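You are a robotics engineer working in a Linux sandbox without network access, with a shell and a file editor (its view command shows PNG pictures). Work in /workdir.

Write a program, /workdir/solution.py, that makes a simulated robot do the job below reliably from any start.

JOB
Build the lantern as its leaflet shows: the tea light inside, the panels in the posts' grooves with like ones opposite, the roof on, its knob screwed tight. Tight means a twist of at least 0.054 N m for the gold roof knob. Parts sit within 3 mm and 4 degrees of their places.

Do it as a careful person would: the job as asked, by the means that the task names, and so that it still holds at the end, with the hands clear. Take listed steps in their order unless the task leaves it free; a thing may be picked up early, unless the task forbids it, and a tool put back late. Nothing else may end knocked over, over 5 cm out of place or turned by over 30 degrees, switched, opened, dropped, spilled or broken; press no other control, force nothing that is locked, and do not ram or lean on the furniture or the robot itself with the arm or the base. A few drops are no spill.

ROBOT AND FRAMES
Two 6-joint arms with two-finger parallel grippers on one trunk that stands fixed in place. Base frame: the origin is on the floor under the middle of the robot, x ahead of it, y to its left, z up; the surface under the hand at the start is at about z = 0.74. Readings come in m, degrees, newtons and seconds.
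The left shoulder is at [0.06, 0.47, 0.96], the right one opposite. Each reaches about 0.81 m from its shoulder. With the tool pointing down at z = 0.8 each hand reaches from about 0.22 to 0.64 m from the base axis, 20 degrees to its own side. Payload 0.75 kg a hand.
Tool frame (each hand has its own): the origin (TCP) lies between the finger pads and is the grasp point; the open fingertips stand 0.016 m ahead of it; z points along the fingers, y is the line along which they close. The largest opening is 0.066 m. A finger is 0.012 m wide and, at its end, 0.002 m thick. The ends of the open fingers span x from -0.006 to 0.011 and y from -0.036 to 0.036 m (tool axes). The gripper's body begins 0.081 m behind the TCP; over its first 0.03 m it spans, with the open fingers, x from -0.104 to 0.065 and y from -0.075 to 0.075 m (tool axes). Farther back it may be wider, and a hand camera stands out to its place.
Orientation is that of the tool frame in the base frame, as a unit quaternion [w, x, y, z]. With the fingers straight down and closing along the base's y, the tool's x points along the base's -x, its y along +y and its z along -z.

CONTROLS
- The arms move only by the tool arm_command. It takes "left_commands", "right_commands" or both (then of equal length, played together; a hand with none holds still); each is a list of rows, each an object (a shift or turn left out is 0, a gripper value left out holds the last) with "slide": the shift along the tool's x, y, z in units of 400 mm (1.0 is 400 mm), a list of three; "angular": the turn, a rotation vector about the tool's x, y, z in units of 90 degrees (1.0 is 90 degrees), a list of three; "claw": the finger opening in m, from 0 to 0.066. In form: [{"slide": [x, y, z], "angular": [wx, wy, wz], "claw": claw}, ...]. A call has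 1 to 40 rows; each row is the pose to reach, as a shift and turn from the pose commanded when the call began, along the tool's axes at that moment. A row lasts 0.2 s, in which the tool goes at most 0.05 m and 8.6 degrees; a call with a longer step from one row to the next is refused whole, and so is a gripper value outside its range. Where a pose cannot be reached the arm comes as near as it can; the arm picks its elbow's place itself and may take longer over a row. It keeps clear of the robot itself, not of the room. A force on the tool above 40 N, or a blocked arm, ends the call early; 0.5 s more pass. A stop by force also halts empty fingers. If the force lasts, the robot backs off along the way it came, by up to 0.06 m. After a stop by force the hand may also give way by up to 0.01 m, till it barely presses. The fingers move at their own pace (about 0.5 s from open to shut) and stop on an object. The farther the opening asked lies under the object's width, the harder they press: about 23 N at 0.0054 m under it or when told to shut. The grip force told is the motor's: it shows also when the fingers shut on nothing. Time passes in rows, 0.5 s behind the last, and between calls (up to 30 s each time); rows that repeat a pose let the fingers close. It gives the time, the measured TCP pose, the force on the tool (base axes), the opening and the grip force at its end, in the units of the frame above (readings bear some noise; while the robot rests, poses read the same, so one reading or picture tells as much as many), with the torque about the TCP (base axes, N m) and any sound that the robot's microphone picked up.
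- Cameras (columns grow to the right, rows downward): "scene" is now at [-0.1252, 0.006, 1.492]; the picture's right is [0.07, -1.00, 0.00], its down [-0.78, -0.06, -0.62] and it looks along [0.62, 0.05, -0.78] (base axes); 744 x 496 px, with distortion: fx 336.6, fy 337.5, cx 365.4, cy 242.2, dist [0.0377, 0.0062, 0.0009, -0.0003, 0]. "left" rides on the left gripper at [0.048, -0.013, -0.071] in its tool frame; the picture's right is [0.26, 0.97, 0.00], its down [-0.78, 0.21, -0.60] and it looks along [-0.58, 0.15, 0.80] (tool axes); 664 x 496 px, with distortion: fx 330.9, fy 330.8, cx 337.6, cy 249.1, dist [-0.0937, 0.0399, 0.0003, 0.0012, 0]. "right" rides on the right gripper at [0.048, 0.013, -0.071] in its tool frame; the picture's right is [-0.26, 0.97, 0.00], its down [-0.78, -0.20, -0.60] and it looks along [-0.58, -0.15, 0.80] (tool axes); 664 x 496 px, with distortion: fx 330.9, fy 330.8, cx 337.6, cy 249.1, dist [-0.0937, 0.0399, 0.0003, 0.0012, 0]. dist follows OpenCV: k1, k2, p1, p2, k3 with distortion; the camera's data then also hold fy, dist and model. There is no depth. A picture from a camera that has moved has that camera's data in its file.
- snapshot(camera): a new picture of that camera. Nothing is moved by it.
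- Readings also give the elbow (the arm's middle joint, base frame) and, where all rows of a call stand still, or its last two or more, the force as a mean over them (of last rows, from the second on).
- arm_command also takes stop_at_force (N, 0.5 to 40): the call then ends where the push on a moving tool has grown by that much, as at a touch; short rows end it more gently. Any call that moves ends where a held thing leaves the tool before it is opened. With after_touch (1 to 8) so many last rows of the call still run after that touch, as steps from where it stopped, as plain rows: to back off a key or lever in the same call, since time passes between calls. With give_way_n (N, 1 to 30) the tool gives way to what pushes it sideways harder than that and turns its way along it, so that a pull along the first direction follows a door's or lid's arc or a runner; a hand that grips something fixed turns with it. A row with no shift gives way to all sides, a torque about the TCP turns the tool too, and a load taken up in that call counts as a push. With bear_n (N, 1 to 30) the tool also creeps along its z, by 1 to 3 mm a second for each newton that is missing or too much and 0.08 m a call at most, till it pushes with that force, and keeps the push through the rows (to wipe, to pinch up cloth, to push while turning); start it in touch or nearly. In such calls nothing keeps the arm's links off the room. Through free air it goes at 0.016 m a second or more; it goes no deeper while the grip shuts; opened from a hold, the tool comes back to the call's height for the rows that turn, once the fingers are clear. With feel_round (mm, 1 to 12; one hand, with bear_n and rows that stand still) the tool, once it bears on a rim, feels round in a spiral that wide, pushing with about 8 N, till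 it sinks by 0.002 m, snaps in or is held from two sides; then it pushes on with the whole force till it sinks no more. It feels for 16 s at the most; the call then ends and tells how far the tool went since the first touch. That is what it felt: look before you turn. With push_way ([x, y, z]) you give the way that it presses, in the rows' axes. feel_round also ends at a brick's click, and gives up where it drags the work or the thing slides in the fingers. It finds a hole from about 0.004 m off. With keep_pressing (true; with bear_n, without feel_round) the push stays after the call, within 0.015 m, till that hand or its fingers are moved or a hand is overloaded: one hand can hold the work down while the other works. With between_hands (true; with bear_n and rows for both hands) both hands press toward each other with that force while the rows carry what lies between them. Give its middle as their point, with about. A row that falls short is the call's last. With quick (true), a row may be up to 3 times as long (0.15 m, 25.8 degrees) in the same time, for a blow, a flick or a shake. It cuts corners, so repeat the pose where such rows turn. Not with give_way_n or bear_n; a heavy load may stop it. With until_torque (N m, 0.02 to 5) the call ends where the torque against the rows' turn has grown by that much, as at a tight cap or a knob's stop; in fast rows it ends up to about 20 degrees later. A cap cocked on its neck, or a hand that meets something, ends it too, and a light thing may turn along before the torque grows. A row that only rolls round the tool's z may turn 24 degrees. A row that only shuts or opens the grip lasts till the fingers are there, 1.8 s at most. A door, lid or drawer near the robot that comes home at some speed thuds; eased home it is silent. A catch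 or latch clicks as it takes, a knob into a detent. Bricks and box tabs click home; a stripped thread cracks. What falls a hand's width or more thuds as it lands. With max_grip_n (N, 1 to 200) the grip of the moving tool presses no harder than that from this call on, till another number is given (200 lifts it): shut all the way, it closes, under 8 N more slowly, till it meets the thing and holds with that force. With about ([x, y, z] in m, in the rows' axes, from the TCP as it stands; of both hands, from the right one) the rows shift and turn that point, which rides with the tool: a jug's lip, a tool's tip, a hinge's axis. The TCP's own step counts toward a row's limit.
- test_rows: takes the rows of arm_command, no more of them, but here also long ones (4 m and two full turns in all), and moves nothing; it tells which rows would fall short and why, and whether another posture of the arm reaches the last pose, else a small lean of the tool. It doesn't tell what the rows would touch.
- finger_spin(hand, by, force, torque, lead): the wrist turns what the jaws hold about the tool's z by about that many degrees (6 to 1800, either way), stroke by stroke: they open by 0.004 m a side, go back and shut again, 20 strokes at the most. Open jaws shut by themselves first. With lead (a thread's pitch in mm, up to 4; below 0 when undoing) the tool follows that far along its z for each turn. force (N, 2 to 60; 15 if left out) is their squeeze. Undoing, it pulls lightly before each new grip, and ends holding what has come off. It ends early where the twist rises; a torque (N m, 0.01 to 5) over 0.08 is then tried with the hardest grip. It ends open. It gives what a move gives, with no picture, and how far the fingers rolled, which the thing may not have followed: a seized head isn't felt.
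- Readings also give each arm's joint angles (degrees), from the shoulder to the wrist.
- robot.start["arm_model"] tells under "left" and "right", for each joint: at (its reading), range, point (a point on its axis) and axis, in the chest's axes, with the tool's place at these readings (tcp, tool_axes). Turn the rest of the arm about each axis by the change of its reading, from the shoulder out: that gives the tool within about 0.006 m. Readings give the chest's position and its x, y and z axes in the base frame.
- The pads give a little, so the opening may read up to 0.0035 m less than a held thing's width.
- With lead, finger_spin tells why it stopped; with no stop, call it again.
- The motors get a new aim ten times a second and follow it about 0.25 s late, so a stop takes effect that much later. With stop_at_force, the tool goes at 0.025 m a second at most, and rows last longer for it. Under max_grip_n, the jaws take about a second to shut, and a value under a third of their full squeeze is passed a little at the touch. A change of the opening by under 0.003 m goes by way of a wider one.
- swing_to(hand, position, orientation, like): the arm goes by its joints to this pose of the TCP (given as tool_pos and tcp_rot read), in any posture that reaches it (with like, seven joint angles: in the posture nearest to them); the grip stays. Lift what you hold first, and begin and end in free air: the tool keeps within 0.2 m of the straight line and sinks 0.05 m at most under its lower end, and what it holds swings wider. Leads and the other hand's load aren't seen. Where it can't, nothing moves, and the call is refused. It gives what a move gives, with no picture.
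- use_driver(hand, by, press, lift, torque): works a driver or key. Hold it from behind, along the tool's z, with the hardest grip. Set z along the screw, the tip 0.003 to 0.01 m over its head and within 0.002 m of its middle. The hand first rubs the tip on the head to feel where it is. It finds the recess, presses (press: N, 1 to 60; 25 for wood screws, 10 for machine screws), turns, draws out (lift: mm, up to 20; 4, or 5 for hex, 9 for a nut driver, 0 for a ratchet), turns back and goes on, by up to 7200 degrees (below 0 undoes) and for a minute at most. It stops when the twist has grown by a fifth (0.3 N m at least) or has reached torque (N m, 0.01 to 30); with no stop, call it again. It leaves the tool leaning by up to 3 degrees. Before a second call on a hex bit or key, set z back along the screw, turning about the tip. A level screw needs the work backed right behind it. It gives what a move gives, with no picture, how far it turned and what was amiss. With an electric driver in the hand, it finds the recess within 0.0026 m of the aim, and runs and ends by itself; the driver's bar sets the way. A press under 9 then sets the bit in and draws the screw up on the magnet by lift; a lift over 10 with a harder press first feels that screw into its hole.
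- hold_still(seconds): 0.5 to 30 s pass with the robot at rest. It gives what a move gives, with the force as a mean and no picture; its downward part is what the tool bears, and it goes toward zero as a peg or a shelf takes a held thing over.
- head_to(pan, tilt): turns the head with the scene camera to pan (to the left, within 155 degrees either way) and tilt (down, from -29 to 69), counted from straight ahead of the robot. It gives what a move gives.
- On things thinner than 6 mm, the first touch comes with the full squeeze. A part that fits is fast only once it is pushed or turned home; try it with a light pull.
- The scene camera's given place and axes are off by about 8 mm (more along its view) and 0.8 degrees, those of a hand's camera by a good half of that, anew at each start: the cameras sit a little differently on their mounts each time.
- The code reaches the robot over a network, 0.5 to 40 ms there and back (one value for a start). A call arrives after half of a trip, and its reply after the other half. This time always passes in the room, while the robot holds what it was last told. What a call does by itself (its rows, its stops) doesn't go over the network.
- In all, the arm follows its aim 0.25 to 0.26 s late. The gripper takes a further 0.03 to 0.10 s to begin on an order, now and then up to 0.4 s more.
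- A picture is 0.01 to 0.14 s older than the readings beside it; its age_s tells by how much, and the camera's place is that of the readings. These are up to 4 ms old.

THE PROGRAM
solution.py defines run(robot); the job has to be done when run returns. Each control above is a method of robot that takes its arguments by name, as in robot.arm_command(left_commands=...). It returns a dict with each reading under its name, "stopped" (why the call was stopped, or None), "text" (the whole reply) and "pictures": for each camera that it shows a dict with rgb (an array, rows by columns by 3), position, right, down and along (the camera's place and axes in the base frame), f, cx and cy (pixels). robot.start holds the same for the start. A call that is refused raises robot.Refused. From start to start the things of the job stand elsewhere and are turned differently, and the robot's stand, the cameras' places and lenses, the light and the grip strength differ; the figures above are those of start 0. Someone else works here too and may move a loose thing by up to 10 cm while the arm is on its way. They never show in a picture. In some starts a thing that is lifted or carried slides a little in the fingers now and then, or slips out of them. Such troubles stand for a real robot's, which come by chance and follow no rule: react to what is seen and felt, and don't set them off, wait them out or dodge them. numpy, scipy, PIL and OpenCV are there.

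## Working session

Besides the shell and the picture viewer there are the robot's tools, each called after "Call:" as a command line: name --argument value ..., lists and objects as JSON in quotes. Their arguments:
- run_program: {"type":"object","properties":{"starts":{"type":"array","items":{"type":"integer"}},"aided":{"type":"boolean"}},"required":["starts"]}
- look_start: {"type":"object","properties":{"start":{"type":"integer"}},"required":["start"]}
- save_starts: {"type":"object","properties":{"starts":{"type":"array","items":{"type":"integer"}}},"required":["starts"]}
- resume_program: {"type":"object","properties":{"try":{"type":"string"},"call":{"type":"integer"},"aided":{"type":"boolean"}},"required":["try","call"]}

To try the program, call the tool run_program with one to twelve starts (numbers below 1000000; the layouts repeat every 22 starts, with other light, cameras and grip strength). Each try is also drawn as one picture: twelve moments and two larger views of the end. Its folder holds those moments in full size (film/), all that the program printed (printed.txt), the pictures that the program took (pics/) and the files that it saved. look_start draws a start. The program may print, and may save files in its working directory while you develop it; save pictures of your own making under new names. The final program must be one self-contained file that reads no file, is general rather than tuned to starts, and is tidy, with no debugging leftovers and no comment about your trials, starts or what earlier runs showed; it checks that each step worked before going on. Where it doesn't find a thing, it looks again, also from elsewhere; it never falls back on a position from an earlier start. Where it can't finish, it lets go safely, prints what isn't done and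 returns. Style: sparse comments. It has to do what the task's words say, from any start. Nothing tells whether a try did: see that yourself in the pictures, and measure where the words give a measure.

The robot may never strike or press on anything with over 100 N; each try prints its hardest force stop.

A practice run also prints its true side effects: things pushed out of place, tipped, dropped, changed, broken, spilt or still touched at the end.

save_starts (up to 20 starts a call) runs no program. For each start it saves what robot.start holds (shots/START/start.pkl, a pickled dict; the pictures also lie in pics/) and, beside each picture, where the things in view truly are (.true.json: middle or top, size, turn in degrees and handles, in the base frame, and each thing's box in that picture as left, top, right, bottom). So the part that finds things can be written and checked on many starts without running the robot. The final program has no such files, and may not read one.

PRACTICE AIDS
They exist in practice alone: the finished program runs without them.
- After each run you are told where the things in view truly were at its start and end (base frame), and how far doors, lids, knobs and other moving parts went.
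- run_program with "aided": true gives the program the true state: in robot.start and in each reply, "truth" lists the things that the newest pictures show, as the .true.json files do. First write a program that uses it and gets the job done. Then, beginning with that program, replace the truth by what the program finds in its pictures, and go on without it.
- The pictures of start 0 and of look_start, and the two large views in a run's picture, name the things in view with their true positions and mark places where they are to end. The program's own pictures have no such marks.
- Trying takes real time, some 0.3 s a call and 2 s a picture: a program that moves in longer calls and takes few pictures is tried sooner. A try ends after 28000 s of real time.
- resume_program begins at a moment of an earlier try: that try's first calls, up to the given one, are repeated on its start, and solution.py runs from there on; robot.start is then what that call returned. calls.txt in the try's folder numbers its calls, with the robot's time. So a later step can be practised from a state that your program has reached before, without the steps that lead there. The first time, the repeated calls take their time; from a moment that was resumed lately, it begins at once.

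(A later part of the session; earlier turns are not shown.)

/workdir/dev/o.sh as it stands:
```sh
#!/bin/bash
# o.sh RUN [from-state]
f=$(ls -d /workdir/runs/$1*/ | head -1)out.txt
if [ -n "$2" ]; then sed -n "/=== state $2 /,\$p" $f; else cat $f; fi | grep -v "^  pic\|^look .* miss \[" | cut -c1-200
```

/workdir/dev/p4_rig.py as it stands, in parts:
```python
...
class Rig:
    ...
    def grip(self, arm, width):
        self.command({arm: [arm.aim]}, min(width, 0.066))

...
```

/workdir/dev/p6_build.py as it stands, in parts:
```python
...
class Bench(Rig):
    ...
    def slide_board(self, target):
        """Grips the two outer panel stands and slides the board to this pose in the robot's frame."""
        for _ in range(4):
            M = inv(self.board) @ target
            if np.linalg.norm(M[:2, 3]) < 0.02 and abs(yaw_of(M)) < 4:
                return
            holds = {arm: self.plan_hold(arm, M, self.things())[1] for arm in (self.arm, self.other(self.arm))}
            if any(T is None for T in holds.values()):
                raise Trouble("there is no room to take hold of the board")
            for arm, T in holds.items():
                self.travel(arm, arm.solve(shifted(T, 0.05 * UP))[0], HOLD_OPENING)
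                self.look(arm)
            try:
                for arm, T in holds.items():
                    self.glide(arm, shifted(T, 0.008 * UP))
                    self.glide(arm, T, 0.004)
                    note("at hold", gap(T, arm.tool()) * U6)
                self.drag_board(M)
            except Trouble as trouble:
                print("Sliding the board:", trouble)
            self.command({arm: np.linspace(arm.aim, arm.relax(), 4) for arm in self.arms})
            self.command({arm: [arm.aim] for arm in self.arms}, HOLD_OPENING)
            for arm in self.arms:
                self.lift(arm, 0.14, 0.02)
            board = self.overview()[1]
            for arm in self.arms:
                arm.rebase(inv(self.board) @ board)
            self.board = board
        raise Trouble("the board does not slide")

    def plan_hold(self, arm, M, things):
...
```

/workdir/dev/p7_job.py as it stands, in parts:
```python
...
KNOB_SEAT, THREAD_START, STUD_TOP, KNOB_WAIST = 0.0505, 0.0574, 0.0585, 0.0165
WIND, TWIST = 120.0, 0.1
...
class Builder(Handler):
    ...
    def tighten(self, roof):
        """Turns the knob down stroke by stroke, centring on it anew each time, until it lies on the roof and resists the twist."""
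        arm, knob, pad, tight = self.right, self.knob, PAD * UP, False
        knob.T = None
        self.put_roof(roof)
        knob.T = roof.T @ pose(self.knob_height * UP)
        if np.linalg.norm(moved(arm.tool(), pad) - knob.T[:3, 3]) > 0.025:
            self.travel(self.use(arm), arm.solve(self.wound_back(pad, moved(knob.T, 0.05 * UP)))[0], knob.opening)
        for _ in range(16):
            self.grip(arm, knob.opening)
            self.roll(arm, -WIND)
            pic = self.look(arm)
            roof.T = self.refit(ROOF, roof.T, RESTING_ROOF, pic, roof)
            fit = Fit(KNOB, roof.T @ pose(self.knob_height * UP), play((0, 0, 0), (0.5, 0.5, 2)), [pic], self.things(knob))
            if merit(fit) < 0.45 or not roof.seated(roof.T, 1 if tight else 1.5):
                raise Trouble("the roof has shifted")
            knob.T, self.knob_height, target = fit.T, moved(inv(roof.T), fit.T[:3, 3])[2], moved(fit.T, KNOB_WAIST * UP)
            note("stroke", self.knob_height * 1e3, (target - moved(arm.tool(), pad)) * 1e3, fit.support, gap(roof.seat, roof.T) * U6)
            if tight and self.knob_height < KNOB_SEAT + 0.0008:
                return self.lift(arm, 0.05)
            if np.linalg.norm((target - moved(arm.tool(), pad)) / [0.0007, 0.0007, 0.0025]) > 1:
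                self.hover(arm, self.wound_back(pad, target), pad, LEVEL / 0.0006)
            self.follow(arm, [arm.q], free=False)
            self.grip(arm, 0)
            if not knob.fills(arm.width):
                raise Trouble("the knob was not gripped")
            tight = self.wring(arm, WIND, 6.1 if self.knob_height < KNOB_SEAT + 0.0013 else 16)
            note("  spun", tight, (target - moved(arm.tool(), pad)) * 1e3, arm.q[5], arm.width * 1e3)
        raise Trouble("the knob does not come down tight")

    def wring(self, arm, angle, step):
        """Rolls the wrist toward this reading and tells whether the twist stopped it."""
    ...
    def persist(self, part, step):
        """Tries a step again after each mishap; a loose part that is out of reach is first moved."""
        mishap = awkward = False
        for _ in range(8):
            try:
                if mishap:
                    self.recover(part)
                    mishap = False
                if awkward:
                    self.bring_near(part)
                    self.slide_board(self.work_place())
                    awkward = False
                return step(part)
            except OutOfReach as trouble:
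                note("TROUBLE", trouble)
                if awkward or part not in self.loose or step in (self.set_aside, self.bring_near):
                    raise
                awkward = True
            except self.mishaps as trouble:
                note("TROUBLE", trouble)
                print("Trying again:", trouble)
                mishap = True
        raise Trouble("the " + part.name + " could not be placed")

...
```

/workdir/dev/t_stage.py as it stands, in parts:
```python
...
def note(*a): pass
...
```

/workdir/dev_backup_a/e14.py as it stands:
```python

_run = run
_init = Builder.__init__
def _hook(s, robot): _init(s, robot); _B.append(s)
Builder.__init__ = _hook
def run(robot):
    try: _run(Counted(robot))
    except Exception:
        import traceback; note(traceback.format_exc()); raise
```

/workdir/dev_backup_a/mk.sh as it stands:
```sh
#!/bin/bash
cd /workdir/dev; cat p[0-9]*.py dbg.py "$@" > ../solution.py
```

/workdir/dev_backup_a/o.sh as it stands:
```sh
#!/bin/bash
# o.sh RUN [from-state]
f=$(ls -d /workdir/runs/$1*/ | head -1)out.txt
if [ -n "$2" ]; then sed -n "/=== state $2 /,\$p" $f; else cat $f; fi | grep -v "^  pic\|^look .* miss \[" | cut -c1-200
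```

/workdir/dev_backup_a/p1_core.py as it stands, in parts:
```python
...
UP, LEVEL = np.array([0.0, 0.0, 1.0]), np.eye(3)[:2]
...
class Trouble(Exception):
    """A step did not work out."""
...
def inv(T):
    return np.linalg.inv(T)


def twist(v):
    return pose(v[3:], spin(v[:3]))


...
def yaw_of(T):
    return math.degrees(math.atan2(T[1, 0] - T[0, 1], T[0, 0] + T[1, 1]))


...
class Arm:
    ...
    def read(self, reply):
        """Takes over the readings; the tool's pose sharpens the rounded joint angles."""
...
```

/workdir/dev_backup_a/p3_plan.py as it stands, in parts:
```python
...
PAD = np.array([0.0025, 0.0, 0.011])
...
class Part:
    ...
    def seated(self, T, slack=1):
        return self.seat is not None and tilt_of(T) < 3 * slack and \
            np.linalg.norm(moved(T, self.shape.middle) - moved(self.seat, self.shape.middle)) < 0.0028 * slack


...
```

```bash
cd /workdir/dev; ./o.sh 038_start47 | sed -n '/pulled/,$p' | grep -v "^refit" | cut -c1-250
```

```text
  pulled [ 0.18  0.55 59.5 ] 56.039 [-1.  0. -5.]
    TRUE knob(-1 0 z167 y169 t0) 
stroke 56.158 [-0.74  0.81 -0.18] 0.896 [-0.03 -0.15  0.43 -0.64  0.33 -0.17]
  hover 0 [ 0.18  0.04 -0.17] [-1. -1.  2.]
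  wrung [-0.07 -0.01  0.01] 119.434 [ 1.  1. -1.] 23.6
  spun False [-0.01 -0.03 -0.26] 119.434 23.5
    TRUE post(-42 42 z5 y88 t0) post(41 -42 z5 y-90 t1) post(42 42 z5 y-1 t0) panel(42 -1 z18 y-91 t0) panel(-3 -42 z18 y180 t0) roof(-1 1 z111 y-2 t0) knob(-1 1 z167 y-70 t0) 
stroke 55.4 [-0.66  0.63 -1.29] 0.903 [-0.06 -0.25 -1.84 -1.01  0.95  0.03]
  hover 0 [ 0.28 -0.68  0.39] [0. 0. 2.]
  hover 1 [-0.26 -0.    0.09] [1. 1. 3.]
  wrung [-0.04 -0.06  0.06] 119.03 [-1.  0.  0.] 24.5
  spun False [-0.16  0.38 -0.21] 119.03 23.7
    TRUE panel(42 -1 z18 y-91 t1) knob(-1 1 z166 y51 t0) 
stroke 54.627 [-0.06  0.28 -1.81] 0.883 [ 0.02 -0.23 -1.88 -0.95  1.03  0.1 ]
  wrung [-0.09  0.01  0.02] 119.445 [3. 1. 0.] 23.9
  spun False [-0.09  0.37 -2.31] 119.445 23.3
    TRUE post(-42 41 z5 y88 t0) post(42 41 z5 y-1 t0) panel(-42 -1 z18 y-90 t0) roof(0 0 z111 y-2 t0) knob(-1 0 z166 y173 t0) 
stroke 53.967 [-0.22 -0.65 -3.75] 0.9 [ 0.07 -0.19 -1.97 -0.82  0.11 -0.01]
  hover 0 [-0.27  0.49 -0.3 ] [2. 0. 3.]
  wrung [-0.01 -0.09  0.06] 119.198 [-1. -1. -0.] 23.6
  spun False [-0.25  0.92 -0.63] 119.198 23.9
    TRUE panel(0 41 z18 y179 t0) roof(-1 0 z111 y-2 t0) knob(-1 0 z165 y-66 t0) 
stroke 53.296 [-0.56  0.53 -1.2 ] 0.898 [-0.13 -0.18 -1.6  -0.78  0.22  0.01]
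  hover 0 [-0.04 -0.04  0.09] [1. 0. 2.]
  wrung [0.03 0.   0.01] 119.708 [0. 0. 0.] 23.9
  spun False [-0.25  0.16 -0.19] 119.708 23.5
    TRUE post(41 -42 z5 y-91 t1) panel(1 42 z18 y180 t0) roof(-1 1 z111 y-3 t0) knob(-1 1 z164 y54 t0) 
stroke 52.587 [-0.02  0.65 -1.48] 0.91 [-0.1  -0.2  -2.34 -0.81  0.68  0.03]
  hover 0 [-0.63 -0.07 -0.34] [2. 0. 3.]
  hover 1 [ 0.28  0.35 -0.45] [1. 1. 3.]
  wrung [-0.14  0.1   0.03] 119.426 [-0.  1. -0.] 24.3
  spun False [ 0.49  0.61 -0.96] 119.426 23.6
    TRUE post(-42 41 z5 y88 t1) panel(0 41 z18 y-180 t0) knob(0 0 z164 y176 t0) 
stroke 51.835 [ 0.81  0.03 -2.16] 0.877 [-0.   -0.14 -1.42 -0.26  0.34 -0.07]
  hover 0 [ 0.62 -0.53  0.77] [1. 0. 3.]
  hover 1 [-0.49  0.42 -0.36] [ 2. -0.  3.]
  wrung [-0.09  0.13  0.01] 119.301 [ 0.  1. -0.] 23.8
  spun False [-0.18  0.68 -1.08] 119.301 23.2
    TRUE post(41 -42 z5 y-90 t0) panel(1 41 z18 y180 t0) knob(0 0 z163 y-62 t0) 
stroke 51.201 [-1.24  0.13 -2.03] 0.889 [-0.01 -0.29 -1.51 -0.67 -0.25 -0.  ]
  hover 0 [-0.23  0.45 -0.41] [0. 0. 4.]
  wrung [0.01 0.   0.11] 119.426 [ 0.  0. -0.] 24.4
  spun False [-0.62  0.44 -1.51] 119.426 23.4
    TRUE post(42 -42 z5 y-91 t0) knob(0 0 z162 y60 t0) 
stroke 50.586 [-0.09  0.14 -2.33] 0.904 [ 0.02 -0.14 -1.38 -0.3  -0.35 -0.06]
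  HEAR 621.3 stopped in row 4 (right hand): the torque grew by the amount asked; the commanded pose is now the measured one ['stopped in row 4 (right hand): the torque grew by the amount asked; the co
  wrung [ 0.04 -0.17  0.01] -103.425 [-3. -1. -0.] 24.1
  spun True [-0.2  -0.02 -2.74] -103.482 23.3
    TRUE light(-0 0 z12 y68 t0) post(42 -41 z5 y-91 t1) post(42 43 z5 y0 t0) panel(42 -0 z18 y-91 t0) roof(-0 1 z111 y-2 t0) knob(-0 1 z162 y47 t0) 
stroke 50.633 [-1.09  0.08 -2.73] 0.886 [-0.01 -0.16 -2.71 -0.67 -0.14 -0.14]
=== state knob11 call 444 t 625.5
```

View /workdir/runs/038_start47/film.png

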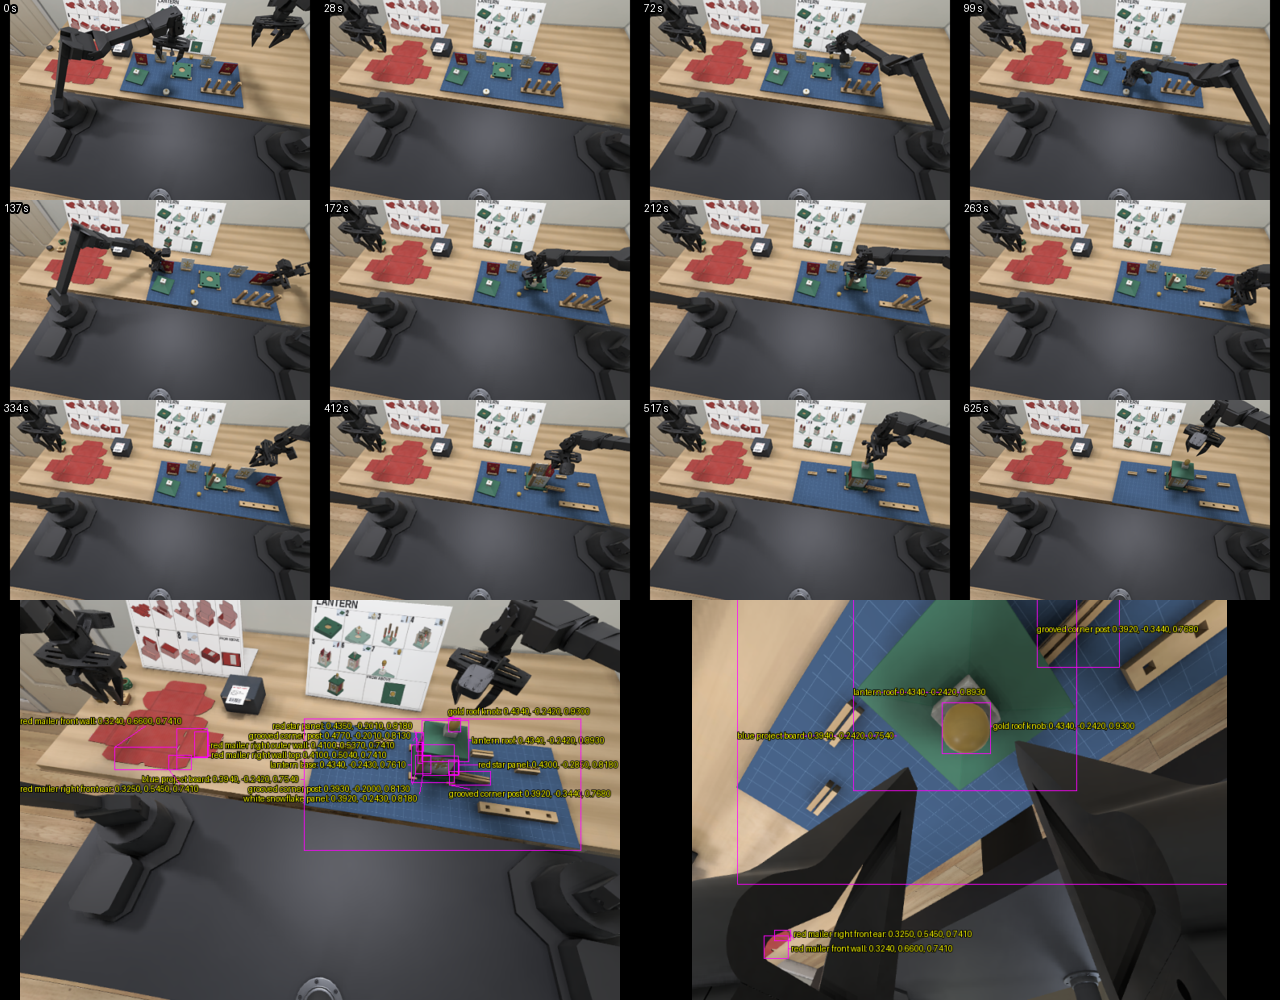

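```bash
cd /workdir/dev; grep "TRUE\|=== state\|^plan\|^check" ../runs/037_start47/out.txt | sed -n '/light1/,/roof10/p' | cut -c1-220
```

```text
=== state light1 call 92 t 188.0
plan right post 1.831 [ -90.12 -144.98    1.      0.25    0.04] -> [-1.58 42.33  5.   89.89  0.  ] lean 10.0 q [ 43.  19. 107.  -9.  45.  48.] [ 0.  0. 84.]
    TRUE post(-42 41 z48 y90 t0) 
    TRUE post(-42 42 z21 y91 t0) 
    TRUE light(-1 0 z12 y66 t0) post(-42 43 z5 y90 t0) 
check post [-0.14 -0.15  0.18 -0.22 -0.36  0.6 ] 0.92 175.793
=== state post2 call 120 t 216.6
plan right post 1.839 [ -89.8  -194.96    1.     -0.04    0.09] -> [ -1.82 -41.6    5.   179.88   0.  ] lean 10.0 q [ 25.  13. 116.  13.  45. -74.] [ 0.  0. 84.]
    TRUE post(-41 -41 z48 y179 t1) 
    TRUE post(-43 -42 z21 y179 t0) 
    TRUE post(-42 -42 z5 y180 t0) 
check post [-0.24 -0.04  0.51 -0.13 -0.21 -0.18] 0.893 150.212
=== state post3 call 144 t 251.7
plan right post 1.91 [ -90.08 -245.2     1.     91.16    0.06] -> [ 82.25 -41.86   5.   -89.96   0.  ] lean 15.0 q [ 18.  24.  99.  19.  51. -83.] [ 0.  0. 84.]
    TRUE post(40 -44 z48 y-91 t0) 
    TRUE post(41 -42 z19 y-90 t0) 
    TRUE post(42 -42 z5 y-90 t0) 
check post [-0.16 -0.08  0.62  0.2  -0.09 -0.26] 0.903 161.322
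=== state post4 call 175 t 290.4
plan right post 2.006 [ -89.91 -295.11    1.    -89.66    0.06] -> [82.19 42.51  5.    0.09  0.  ] lean 15.0 q [ 37.  27.  94. -12.  45.  44.] [ 0.  0. 84.]
    TRUE post(43 43 z50 y0 t1) 
    TRUE post(42 41 z20 y0 t0) 
    TRUE post(-42 42 z5 y90 t0) post(42 42 z5 y0 t0) 
check post [-0.13 -0.15 -0.11 -0.03  0.03  0.24] 0.903 248.466
=== state post5 call 205 t 331.4
plan right panel 1.833 [ 100.07 -150.06    0.     -0.02    1.31] -> [-1.71  0.07 18.    0.22  0.  ] lean -15.0 q [ 27.  14. 114.  19.  43. 105.] [ 0.  0. 76.]
    TRUE panel(-41 1 z148 y-90 t1) 
    TRUE panel(-43 1 z121 y-90 t0) 
    TRUE panel(-43 1 z112 y-90 t0) 
    TRUE panel(-43 0 z18 y-90 t0) 
check panel [ 0.07 -0.14  0.55 -0.04  0.    0.07] 0.999 45.0
=== state panel6 call 231 t 358.0
plan right panel 2.188 [100.1  150.15   0.     0.01   1.22] -> [82.29  0.4  18.    0.22  0.  ] lean -20.0 q [20. 25. 97. 25. 50. 96.] [ 0.  0. 76.]
    TRUE panel(42 1 z144 y-90 t0) 
    TRUE panel(42 0 z121 y-90 t0) 
    TRUE panel(41 1 z112 y-90 t0) 
    TRUE panel(42 1 z18 y-89 t0) panel(-43 1 z18 y-90 t0) 
check panel [ 0.07  0.09  0.66  0.02  0.   -0.04] 1.0 42.0
=== state panel7 call 259 t 384.8
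plan right panel 1.867 [  60.04 -270.02    0.     -0.1     1.34] -> [ 40.46 -41.77  18.   -89.78   0.  ] lean -10.0 q [  29.   15.  112.   -6.   42. -147.] [ 0.  0. 76.]
    TRUE panel(3 -42 z141 y180 t3) 
    TRUE panel(0 -41 z118 y-180 t0) 
    TRUE post(-42 -41 z5 y-180 t0) post(42 -41 z5 y-90 t1) panel(-1 -40 z110 y-180 t0) 
    TRUE post(-42 -41 z5 y180 t0) panel(-1 -42 z18 y180 t0) panel(-42 1 z18 y-91 t0) 
check panel [-0.01  0.01 -0.12 -0.    0.    0.  ] 0.995 41.0
=== state panel8 call 288 t 421.4
plan right panel 2.43 [ 60.23 270.24   0.    -0.13   1.34] -> [ 40.13  42.23  18.   -89.78   0.  ] lean -20.0 q [  42.   20.  107.  -20.   38. -123.] [ 0.  0. 76.]
    TRUE panel(-1 -41 z18 y180 t0) 
    TRUE panel(2 43 z148 y179 t0) 
    TRUE panel(1 43 z121 y-180 t0) 
    TRUE panel(0 43 z113 y180 t0) 
    TRUE post(42 42 z5 y1 t0) panel(42 1 z18 y-90 t0) panel(0 42 z18 y180 t0) 
check panel [ 0.29  0.   -0.03  0.   -0.08 -0.13] 0.991 45.0
=== state panel9 call 323 t 470.5
plan right roof 2.048 [-45.91 278.16   0.   -10.58   0.  ] -> [ 40.29   0.23 111.5  -89.78   0.  ] lean 15.0 q [ 36.  12. 104. -10.  50.  41.] [ 0.  0. 42.]
    TRUE roof(-1 0 z137 y-1 t1) 
    TRUE roof(0 0 z119 y0 t0) 
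    TRUE roof(0 0 z111 y0 t0) 
check roof [-0.12 -0.1  -0.04 -0.69 -0.2   0.01] 0.966 269.0
=== state roof10 call 342 t 492.5
```

```bash
cd /workdir/dev; grep -c "at hold" ../runs/03[37]*/out.txt | sed 's/.*runs.//' | tr '\n' ' '; python3 - <<'E'
s=open('p7_job.py').read()
s=s.replace("arm, knob, pad, tight = self.right, self.knob, PAD * UP, False","arm, knob, pad, stops = self.right, self.knob, PAD * UP, 0")
s=s.replace("roof.seated(roof.T, 1 if tight else 1.5)","roof.seated(roof.T, 1 if stops > 1 else 1.5)")
s=s.replace("if tight and self.knob_height < KNOB_SEAT + 0.0008:","if stops > 1 and self.knob_height < KNOB_SEAT + 0.001:")
s=s.replace("tight = self.wring(arm, WIND, 6.1 if self.knob_height < KNOB_SEAT + 0.0013 else 16)","stops = stops + 1 if self.wring(arm, WIND, 6.1 if self.knob_height < KNOB_SEAT + 0.0013 else 16) else 0")
s=s.replace('note("  spun", tight,','note("  spun", stops,')
s=s.replace("for _ in range(16):\n            self.grip(arm, knob.opening)","for _ in range(18):\n            self.grip(arm, knob.opening)")
s=s.replace("until it lies on the roof and resists the twist.","until it lies on the roof and resists twice.")
s=s.replace("        mishap = awkward = False\n","        mishap, awkward = part.T is None, False\n")
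open('p7_job.py','w').write(s)
s=open('p6_build.py').read()
s=s.replace('''        for _ in range(4):
            M = inv(self.board) @ target
            if np.linalg.norm(M[:2, 3]) < 0.02 and abs(yaw_of(M)) < 4:
                return
''','''        for tries in itertools.count():
            M = inv(self.board) @ target
            if np.linalg.norm(M[:2, 3]) < 0.02 and abs(yaw_of(M)) < 4:
                return
            if tries == 3:
                raise Trouble("the board does not slide")
''')
s=s.replace('''            self.board = board
        raise Trouble("the board does not slide")
''','''            self.board = board
''')
open('p6_build.py','w').write(s)
E
./mk.sh e14.py; python3 und.py
```

```text
033_start25/out.txt:8 033_start28/out.txt:0 033_start29/out.txt:4 033_start30/out.txt:4 033_start31/out.txt:4 033_start33/out.txt:4 033_start34/out.txt:4 033_start35/out.txt:4 033_start39/out.txt:4 033_start42/out.txt:4 037_start28/out.txt:10 037_start46/out.txt:4 037_start47/out.txt:4 037_start48/out.txt:10 037_start54/out.txt:12 037_start56/out.txt:10 unknown attrs set()
```

Call:
run_program --starts '[70,76,78,72,67,80]' --aided true

```text
start 70: the program ran to its end; ended at 841 s after 637 calls; force stops 0; side effects: none; picture: runs/039_start70/film.png
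truly, at the start (base frame, m): battery tea light middle [0.37, -0.118, 0.765], turned 124.0 degrees; grooved corner post middle [0.46, -0.125, 0.809], turned 0.0 degrees; grooved corner post middle [0.46, -0.175, 0.809], turned 0.0 degrees; grooved corner post middle [0.46, -0.225, 0.809], turned 90.0 degrees; grooved corner post middle [0.46, -0.275, 0.809], turned -90.0 degrees; white snowflake panel middle [0.649, 0.17, 0.8], turned -90.0 degrees; red star panel middle [0.609, -0.25, 0.8], turned -90.0 degrees; white snowflake panel middle [0.649, -0.13, 0.8], turned -90.0 degrees; red star panel middle [0.609, 0.29, 0.8], turned -90.0 degrees; lantern roof middle [0.514, 0.341, 0.781], turned 93.0 degrees; gold roof knob middle [0.649, -0.22, 0.767], turned -120.0 degrees; blue project board middle [0.55, 0.02, 0.754], turned -90.0 degrees; lantern base middle [0.59, 0.02, 0.761], turned -90.0 degrees
truly, at the end (base frame, m): grooved corner post middle [0.539, -0.053, 0.813], turned -180.0 degrees; grooved corner post middle [0.54, 0.031, 0.813], turned 89.0 degrees; grooved corner post middle [0.624, 0.03, 0.813], turned 0.0 degrees; white snowflake panel middle [0.539, -0.012, 0.818], turned -91.0 degrees; red star panel middle [0.583, 0.031, 0.818], turned 179.0 degrees; lantern roof middle [0.582, -0.011, 0.892], turned 0.0 degrees; gold roof knob middle [0.582, -0.011, 0.93], turned -10.0 degrees; red mailer right front ear middle [0.425, 0.595, 0.741], turned to -0.0 degrees (shut 90.0, open 0.0); red mailer front wall middle [0.424, 0.71, 0.741], turned to 0.0 degrees (shut 90.0, open 0.0); red mailer right wall top middle [0.51, 0.554, 0.741], turned to 0.0 degrees (shut 90.0, open 0.0); red mailer right outer wall middle [0.51, 0.587, 0.741],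 turned to -0.0 degrees (shut 90.0, open 0.0); red mailer right inner wall middle [0.51, 0.522, 0.741], turned to 0.0 degrees (shut 90.0, open 0.0); red mailer middle [0.51, 0.71, 0.741], turned -90.0 degrees; red mailer left front ear middle [0.425, 0.825, 0.741], turned to -0.0 degrees (shut 90.0, open 0.0); red mailer right back ear middle [0.595, 0.595, 0.741], turned to 0.0 degrees (shut 90.0, open 0.0); red mailer back wall middle [0.596, 0.71, 0.741], turned to -0.0 degrees (shut 90.0, open 0.0)
truly, parts that move: red mailer right front ear turns from 90 (shut) to 0 (open) degrees: -0 at the start, -0 to -0 on the way, -0 at the end; red mailer front wall turns from 90 (shut) to 0 (open) degrees: 0 at the start, 0 to 0 on the way, 0 at the end; red mailer right wall top turns from 90 (shut) to 0 (open) degrees: 0 at the start, 0 to 0 on the way, 0 at the end; red mailer right outer wall turns from 90 (shut) to 0 (open) degrees: -0 at the start, -0 to -0 on the way, -0 at the end; red mailer right inner wall turns from 90 (shut) to 0 (open) degrees: 0 at the start, 0 to 0 on the way, 0 at the end; red mailer right back ear turns from 90 (shut) to 0 (open) degrees: 0 at the start, 0 to 0 on the way, 0 at the end; red mailer left front ear turns from 90 (shut) to 0 (open) degrees: -0 at the start, -0 to -0 on the way, -0 at the end; red mailer back wall turns from 90 (shut) to 0 (open) degrees: -0 at the start, -0 to -0 on the way, -0 at the end
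The lantern is built.

start 76: the program ran to its end; ended at 786 s after 565 calls; force stops 0; side effects: none; picture: runs/039_start76/film.png
truly, at the start (base frame, m): battery tea light middle [0.674, 0.309, 0.771], turned -52.0 degrees; grooved corner post middle [0.46, -0.175, 0.809], turned 0.0 degrees; grooved corner post middle [0.46, -0.225, 0.809], turned 0.0 degrees; grooved corner post middle [0.46, -0.275, 0.809], turned 90.0 degrees; grooved corner post middle [0.46, -0.325, 0.809], turned -90.0 degrees; white snowflake panel middle [0.649, 0.12, 0.8], turned -90.0 degrees; red star panel middle [0.609, -0.3, 0.8], turned -90.0 degrees; white snowflake panel middle [0.649, -0.18, 0.8], turned -90.0 degrees; red star panel middle [0.609, 0.24, 0.8], turned -90.0 degrees; lantern roof middle [0.529, 0.199, 0.781], turned -168.0 degrees; gold roof knob middle [0.364, -0.003, 0.755], turned -175.0 degrees; red mailer front wall middle [0.424, 0.66, 0.741], turned to 0.0 degrees (shut 90.0, open 0.0); red mailer left front ear middle [0.425, 0.775, 0.741], turned to -0.0 degrees (shut 90.0, open 0.0); red mailer right front ear middle [0.425, 0.545, 0.741], turned to -0.0 degrees (shut 90.0, open 0.0); red mailer middle [0.51, 0.66, 0.741], turned -90.0 degrees; red mailer left outer wall middle [0.51, 0.783, 0.741], turned to -0.0 degrees (shut 90.0, open 0.0)
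truly, at the end (base frame, m): grooved corner post middle [0.544, -0.086, 0.813], turned -180.0 degrees; grooved corner post middle [0.544, -0.002, 0.813], turned 90.0 degrees; grooved corner post middle [0.628, -0.002, 0.813], turned 1.0 degrees; white snowflake panel middle [0.544, -0.045, 0.818], turned -90.0 degrees; red star panel middle [0.587, -0.002, 0.818], turned -180.0 degrees; lantern roof middle [0.586, -0.044, 0.892], turned -179.0 degrees; gold roof knob middle [0.586, -0.044, 0.93], turned 156.0 degrees; red mailer right front ear middle [0.425, 0.545, 0.741], turned to -0.0 degrees (shut 90.0, open 0.0); red mailer front wall middle [0.424, 0.66, 0.741], turned to 0.0 degrees (shut 90.0, open 0.0); red mailer right outer wall middle [0.51, 0.537, 0.741], turned to -0.0 degrees (shut 90.0, open 0.0); red mailer right wall top middle [0.51, 0.504, 0.741], turned to 0.0 degrees (shut 90.0, open 0.0); red mailer right inner wall middle [0.51, 0.472, 0.741], turned to 0.0 degrees (shut 90.0, open 0.0); red mailer middle [0.51, 0.66, 0.741], turned -90.0 degrees; red mailer left front ear middle [0.425, 0.775, 0.741], turned to -0.0 degrees (shut 90.0, open 0.0); red mailer right back ear middle [0.595, 0.545, 0.741], turned to 0.0 degrees (shut 90.0, open 0.0); red mailer left outer wall middle [0.51, 0.783, 0.741], turned to -0.0 degrees (shut 90.0, open 0.0)
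truly, parts that move: red mailer front wall turns from 90 (shut) to 0 (open) degrees: 0 at the start, 0 to 0 on the way, 0 at the end; red mailer left front ear turns from 90 (shut) to 0 (open) degrees: -0 at the start, -0 to -0 on the way, -0 at the end; red mailer right front ear turns from 90 (shut) to 0 (open) degrees: -0 at the start, -0 to -0 on the way, -0 at the end; red mailer left outer wall turns from 90 (shut) to 0 (open) degrees: -0 at the start, -0 to -0 on the way, -0 at the end; red mailer right outer wall turns from 90 (shut) to 0 (open) degrees: -0 at the start, -0 to -0 on the way, -0 at the end; red mailer right wall top turns from 90 (shut) to 0 (open) degrees: 0 at the start, 0 to 0 on the way, 0 at the end; red mailer right inner wall turns from 90 (shut) to 0 (open) degrees: 0 at the start, 0 to 0 on the way, 0 at the end; red mailer right back ear turns from 90 (shut) to 0 (open) degrees: 0 at the start, 0 to 0 on the way, 0 at the end
The lantern is built.

start 78: the program ran to its end; ended at 694 s after 513 calls; force stops 0; side effects: none; picture: runs/039_start78/film.png
truly, at the start (base frame, m): battery tea light middle [0.537, -0.238, 0.771], turned -143.0 degrees; grooved corner post middle [0.41, -0.275, 0.809], turned 0.0 degrees; grooved corner post middle [0.41, -0.325, 0.809], turned 0.0 degrees; grooved corner post middle [0.41, -0.375, 0.809], turned 90.0 degrees; grooved corner post middle [0.41, -0.425, 0.809], turned -90.0 degrees; white snowflake panel middle [0.599, 0.02, 0.8], turned -90.0 degrees; red star panel middle [0.559, -0.4, 0.8], turned -90.0 degrees; white snowflake panel middle [0.599, -0.28, 0.8], turned -90.0 degrees; red star panel middle [0.559, 0.14, 0.8], turned -90.0 degrees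; lantern roof middle [0.377, -0.115, 0.781], turned 141.0 degrees; gold roof knob middle [0.347, -0.25, 0.767], turned 151.0 degrees; blue project board middle [0.5, -0.13, 0.754], turned -90.0 degrees; lantern base middle [0.54, -0.13, 0.761], turned -90.0 degrees; address label middle [0.626, 0.31, 0.815], turned -90.0 degrees
truly, at the end (base frame, m): grooved corner post middle [0.487, -0.191, 0.813], turned -179.0 degrees; grooved corner post middle [0.487, -0.107, 0.813], turned 90.0 degrees; grooved corner post middle [0.571, -0.108, 0.813], turned 0.0 degrees; red star panel middle [0.529, -0.191, 0.818], turned 0.0 degrees; white snowflake panel middle [0.487, -0.149, 0.818], turned -90.0 degrees; red star panel middle [0.53, -0.107, 0.818], turned 180.0 degrees; lantern roof middle [0.529, -0.149, 0.893], turned -89.0 degrees; gold roof knob middle [0.529, -0.149, 0.93], turned -128.0 degrees; red mailer front wall middle [0.374, 0.56, 0.741], turned to 0.0 degrees (shut 90.0, open 0.0); red mailer left front ear middle [0.375, 0.675, 0.741], turned to -0.0 degrees (shut 90.0, open 0.0); red mailer right front ear middle [0.375, 0.445, 0.741], turned to -0.0 degrees (shut 90.0, open 0.0); red mailer middle [0.46, 0.56, 0.741], turned -90.0 degrees; red mailer left outer wall middle [0.46, 0.683, 0.741], turned to -0.0 degrees (shut 90.0, open 0.0); red mailer right outer wall middle [0.46, 0.437, 0.741], turned to -0.0 degrees (shut 90.0, open 0.0); red mailer left wall top middle [0.46, 0.716, 0.741], turned to 0.0 degrees (shut 90.0, open 0.0); red mailer right wall top middle [0.46, 0.404, 0.741], turned to 0.0 degrees (shut 90.0, open 0.0)
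truly, parts that move: red mailer front wall turns from 90 (shut) to 0 (open) degrees: 0 at the start, 0 to 0 on the way, 0 at the end; red mailer right front ear turns from 90 (shut) to 0 (open) degrees: -0 at the start, -0 to -0 on the way, -0 at the end; red mailer right outer wall turns from 90 (shut) to 0 (open) degrees: -0 at the start, -0 to -0 on the way, -0 at the end; red mailer left outer wall turns from 90 (shut) to 0 (open) degrees: -0 at the start, -0 to -0 on the way, -0 at the end; red mailer left front ear turns from 90 (shut) to 0 (open) degrees: -0 at the start, -0 to -0 on the way, -0 at the end; red mailer right inner wall turns from 90 (shut) to 0 (open) degrees: 0 at the start, 0 to 0 on the way, 0 at the end; red mailer right wall top turns from 90 (shut) to 0 (open) degrees: 0 at the start, 0 to 0 on the way, 0 at the end; red mailer right back ear turns from 90 (shut) to 0 (open) degrees: 0 at the start, 0 to 0 on the way, 0 at the end
The lantern is built.

start 72: the program ran to its end; ended at 719 s after 528 calls; force stops 0; side effects: none; picture: runs/039_start72/film.png
truly, at the start (base frame, m): battery tea light middle [0.319, 0.194, 0.765], turned 52.0 degrees; grooved corner post middle [0.41, -0.175, 0.809], turned 0.0 degrees; grooved corner post middle [0.41, -0.225, 0.809], turned 0.0 degrees; grooved corner post middle [0.41, -0.275, 0.809], turned 90.0 degrees; grooved corner post middle [0.41, -0.325, 0.809], turned -90.0 degrees; white snowflake panel middle [0.599, 0.12, 0.8], turned -90.0 degrees; red star panel middle [0.559, -0.3, 0.8], turned -90.0 degrees; white snowflake panel middle [0.599, -0.18, 0.8], turned -90.0 degrees; red star panel middle [0.559, 0.24, 0.8], turned -90.0 degrees; lantern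 roof middle [0.465, 0.229, 0.781], turned 114.0 degrees; gold roof knob middle [0.369, 0.125, 0.767], turned -68.0 degrees; blue project board middle [0.5, -0.03, 0.754], turned -90.0 degrees; lantern base middle [0.54, -0.03, 0.761], turned -90.0 degrees
truly, at the end (base frame, m): grooved corner post middle [0.487, -0.088, 0.813], turned 179.0 degrees; grooved corner post middle [0.487, -0.004, 0.813], turned 89.0 degrees; grooved corner post middle [0.571, -0.004, 0.813], turned -1.0 degrees; white snowflake panel middle [0.487, -0.046, 0.818], turned -91.0 degrees; red star panel middle [0.53, -0.004, 0.818], turned 179.0 degrees; lantern roof middle [0.529, -0.047, 0.892], turned 90.0 degrees; gold roof knob middle [0.529, -0.047, 0.93], turned 34.0 degrees; red mailer right front ear middle [0.375, 0.545, 0.741], turned to -0.0 degrees (shut 90.0, open 0.0); red mailer front wall middle [0.374, 0.66, 0.741], turned to 0.0 degrees (shut 90.0, open 0.0); red mailer right outer wall middle [0.46, 0.537, 0.741], turned to -0.0 degrees (shut 90.0, open 0.0); red mailer right wall top middle [0.46, 0.504, 0.741], turned to 0.0 degrees (shut 90.0, open 0.0); red mailer right inner wall middle [0.46, 0.472, 0.741], turned to 0.0 degrees (shut 90.0, open 0.0); red mailer middle [0.46, 0.66, 0.741], turned -90.0 degrees; red mailer left front ear middle [0.375, 0.775, 0.741], turned to -0.0 degrees (shut 90.0, open 0.0); red mailer right back ear middle [0.545, 0.545, 0.741], turned to 0.0 degrees (shut 90.0, open 0.0); red mailer back wall middle [0.546, 0.66, 0.741], turned to -0.0 degrees (shut 90.0, open 0.0)
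truly, parts that move: red mailer right front ear turns from 90 (shut) to 0 (open) degrees: -0 at the start, -0 to -0 on the way, -0 at the end; red mailer front wall turns from 90 (shut) to 0 (open) degrees: 0 at the start, 0 to 0 on the way, 0 at the end; red mailer right outer wall turns from 90 (shut) to 0 (open) degrees: -0 at the start, -0 to -0 on the way, -0 at the end; red mailer right wall top turns from 90 (shut) to 0 (open) degrees: 0 at the start, 0 to 0 on the way, 0 at the end; red mailer right inner wall turns from 90 (shut) to 0 (open) degrees: 0 at the start, 0 to 0 on the way, 0 at the end; red mailer right back ear turns from 90 (shut) to 0 (open) degrees: 0 at the start, 0 to 0 on the way, 0 at the end; red mailer left front ear turns from 90 (shut) to 0 (open) degrees: -0 at the start, -0 to -0 on the way, -0 at the end; red mailer back wall turns from 90 (shut) to 0 (open) degrees: -0 at the start, -0 to -0 on the way, -0 at the end
The lantern is built.

start 67: the program ran to its end; ended at 722 s after 486 calls; force stops 0; side effects: none; picture: runs/039_start67/film.png
truly, at the start (base frame, m): battery tea light middle [0.426, 0.222, 0.771], turned 3.0 degrees; grooved corner post middle [0.31, -0.125, 0.809], turned 0.0 degrees; grooved corner post middle [0.31, -0.175, 0.809], turned 0.0 degrees; grooved corner post middle [0.31, -0.225, 0.809], turned 90.0 degrees; grooved corner post middle [0.31, -0.275, 0.809], turned -90.0 degrees; white snowflake panel middle [0.499, 0.17, 0.8], turned -90.0 degrees; red star panel middle [0.459, -0.25, 0.8], turned -90.0 degrees; white snowflake panel middle [0.499, -0.13, 0.8], turned -90.0 degrees; red star panel middle [0.459, 0.29, 0.8], turned -90.0 degrees; lantern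 roof middle [0.334, 0.23, 0.781], turned -87.0 degrees; gold roof knob middle [0.558, 0.13, 0.767], turned -53.0 degrees; lantern base middle [0.44, 0.02, 0.761], turned -90.0 degrees; blue project board middle [0.4, 0.02, 0.754], turned -90.0 degrees; address label middle [0.526, 0.46, 0.815], turned -90.0 degrees
truly, at the end (base frame, m): grooved corner post middle [0.387, -0.043, 0.813], turned 179.0 degrees; grooved corner post middle [0.387, 0.041, 0.813], turned 90.0 degrees; grooved corner post middle [0.471, 0.04, 0.813], turned 0.0 degrees; white snowflake panel middle [0.387, -0.001, 0.818], turned -91.0 degrees; red star panel middle [0.43, 0.041, 0.818], turned 179.0 degrees; lantern roof middle [0.429, -0.002, 0.892], turned 180.0 degrees; gold roof knob middle [0.429, -0.002, 0.93], turned 20.0 degrees; red mailer right front ear middle [0.275, 0.595, 0.741], turned to -0.0 degrees (shut 90.0, open 0.0); red mailer right wall top middle [0.36, 0.554, 0.741], turned to 0.0 degrees (shut 90.0, open 0.0); red mailer right outer wall middle [0.36, 0.587, 0.741], turned to -0.0 degrees (shut 90.0, open 0.0); red mailer right inner wall middle [0.36, 0.522, 0.741], turned to 0.0 degrees (shut 90.0, open 0.0); red mailer front wall middle [0.274, 0.71, 0.741], turned to 0.0 degrees (shut 90.0, open 0.0); red mailer right back ear middle [0.445, 0.595, 0.741], turned to 0.0 degrees (shut 90.0, open 0.0); red mailer middle [0.36, 0.71, 0.741], turned -90.0 degrees; address label middle [0.526, 0.46, 0.815], turned -90.0 degrees; red mailer back wall middle [0.446, 0.71, 0.741], turned to -0.0 degrees (shut 90.0, open 0.0)
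truly, parts that move: red mailer right front ear turns from 90 (shut) to 0 (open) degrees: -0 at the start, -0 to -0 on the way, -0 at the end; red mailer right wall top turns from 90 (shut) to 0 (open) degrees: 0 at the start, 0 to 0 on the way, 0 at the end; red mailer right outer wall turns from 90 (shut) to 0 (open) degrees: -0 at the start, -0 to -0 on the way, -0 at the end; red mailer right inner wall turns from 90 (shut) to 0 (open) degrees: 0 at the start, 0 to 0 on the way, 0 at the end; red mailer front wall turns from 90 (shut) to 0 (open) degrees: 0 at the start, 0 to 0 on the way, 0 at the end; red mailer right back ear turns from 90 (shut) to 0 (open) degrees: 0 at the start, 0 to 0 on the way, 0 at the end; red mailer back wall turns from 90 (shut) to 0 (open) degrees: -0 at the start, -0 to -0 on the way, -0 at the end
The lantern is built.

start 80: the program ran to its end; ended at 691 s after 491 calls; force stops 0; side effects: none; picture: runs/039_start80/film.png
truly, at the start (base frame, m): battery tea light middle [0.355, 0.319, 0.771], turned -77.0 degrees; grooved corner post middle [0.41, -0.125, 0.809], turned 0.0 degrees; grooved corner post middle [0.41, -0.175, 0.809], turned 0.0 degrees; grooved corner post middle [0.41, -0.225, 0.809], turned 90.0 degrees; grooved corner post middle [0.41, -0.275, 0.809], turned -90.0 degrees; white snowflake panel middle [0.599, 0.17, 0.8], turned -90.0 degrees; red star panel middle [0.559, -0.25, 0.8], turned -90.0 degrees; white snowflake panel middle [0.599, -0.13, 0.8], turned -90.0 degrees; red star panel middle [0.559, 0.29, 0.8], turned -90.0 degrees; lantern roof middle [0.474, 0.278, 0.781], turned -105.0 degrees; gold roof knob middle [0.338, -0.268, 0.767], turned -111.0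 degrees; blue project board middle [0.5, 0.02, 0.754], turned -90.0 degrees; lantern base middle [0.54, 0.02, 0.761], turned -90.0 degrees
truly, at the end (base frame, m): grooved corner post middle [0.494, -0.037, 0.813], turned -180.0 degrees; grooved corner post middle [0.495, 0.048, 0.813], turned 89.0 degrees; grooved corner post middle [0.579, 0.046, 0.813], turned -1.0 degrees; white snowflake panel middle [0.494, 0.005, 0.818], turned -91.0 degrees; red star panel middle [0.537, 0.047, 0.818], turned 179.0 degrees; lantern roof middle [0.536, 0.005, 0.892], turned -90.0 degrees; gold roof knob middle [0.536, 0.005, 0.93], turned 26.0 degrees; red mailer right front ear middle [0.375, 0.595, 0.741], turned to -0.0 degrees (shut 90.0, open 0.0); red mailer right wall top middle [0.46, 0.554, 0.741], turned to 0.0 degrees (shut 90.0, open 0.0); red mailer right outer wall middle [0.46, 0.587, 0.741], turned to -0.0 degrees (shut 90.0, open 0.0); red mailer right inner wall middle [0.46, 0.522, 0.741], turned to 0.0 degrees (shut 90.0, open 0.0); red mailer front wall middle [0.374, 0.71, 0.741], turned to 0.0 degrees (shut 90.0, open 0.0); red mailer middle [0.46, 0.71, 0.741], turned -90.0 degrees; red mailer right back ear middle [0.545, 0.595, 0.741], turned to 0.0 degrees (shut 90.0, open 0.0); red mailer left front ear middle [0.375, 0.825, 0.741], turned to -0.0 degrees (shut 90.0, open 0.0); address label middle [0.626, 0.46, 0.815], turned -90.0 degrees
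truly, parts that move: red mailer right front ear turns from 90 (shut) to 0 (open) degrees: -0 at the start, -0 to -0 on the way, -0 at the end; red mailer right wall top turns from 90 (shut) to 0 (open) degrees: 0 at the start, 0 to 0 on the way, 0 at the end; red mailer right outer wall turns from 90 (shut) to 0 (open) degrees: -0 at the start, -0 to -0 on the way, -0 at the end; red mailer right inner wall turns from 90 (shut) to 0 (open) degrees: 0 at the start, 0 to 0 on the way, 0 at the end; red mailer front wall turns from 90 (shut) to 0 (open) degrees: 0 at the start, 0 to 0 on the way, 0 at the end; red mailer right back ear turns from 90 (shut) to 0 (open) degrees: 0 at the start, 0 to 0 on the way, 0 at the end; red mailer left front ear turns from 90 (shut) to 0 (open) degrees: -0 at the start, -0 to -0 on the way, -0 at the end
The lantern is built.
```

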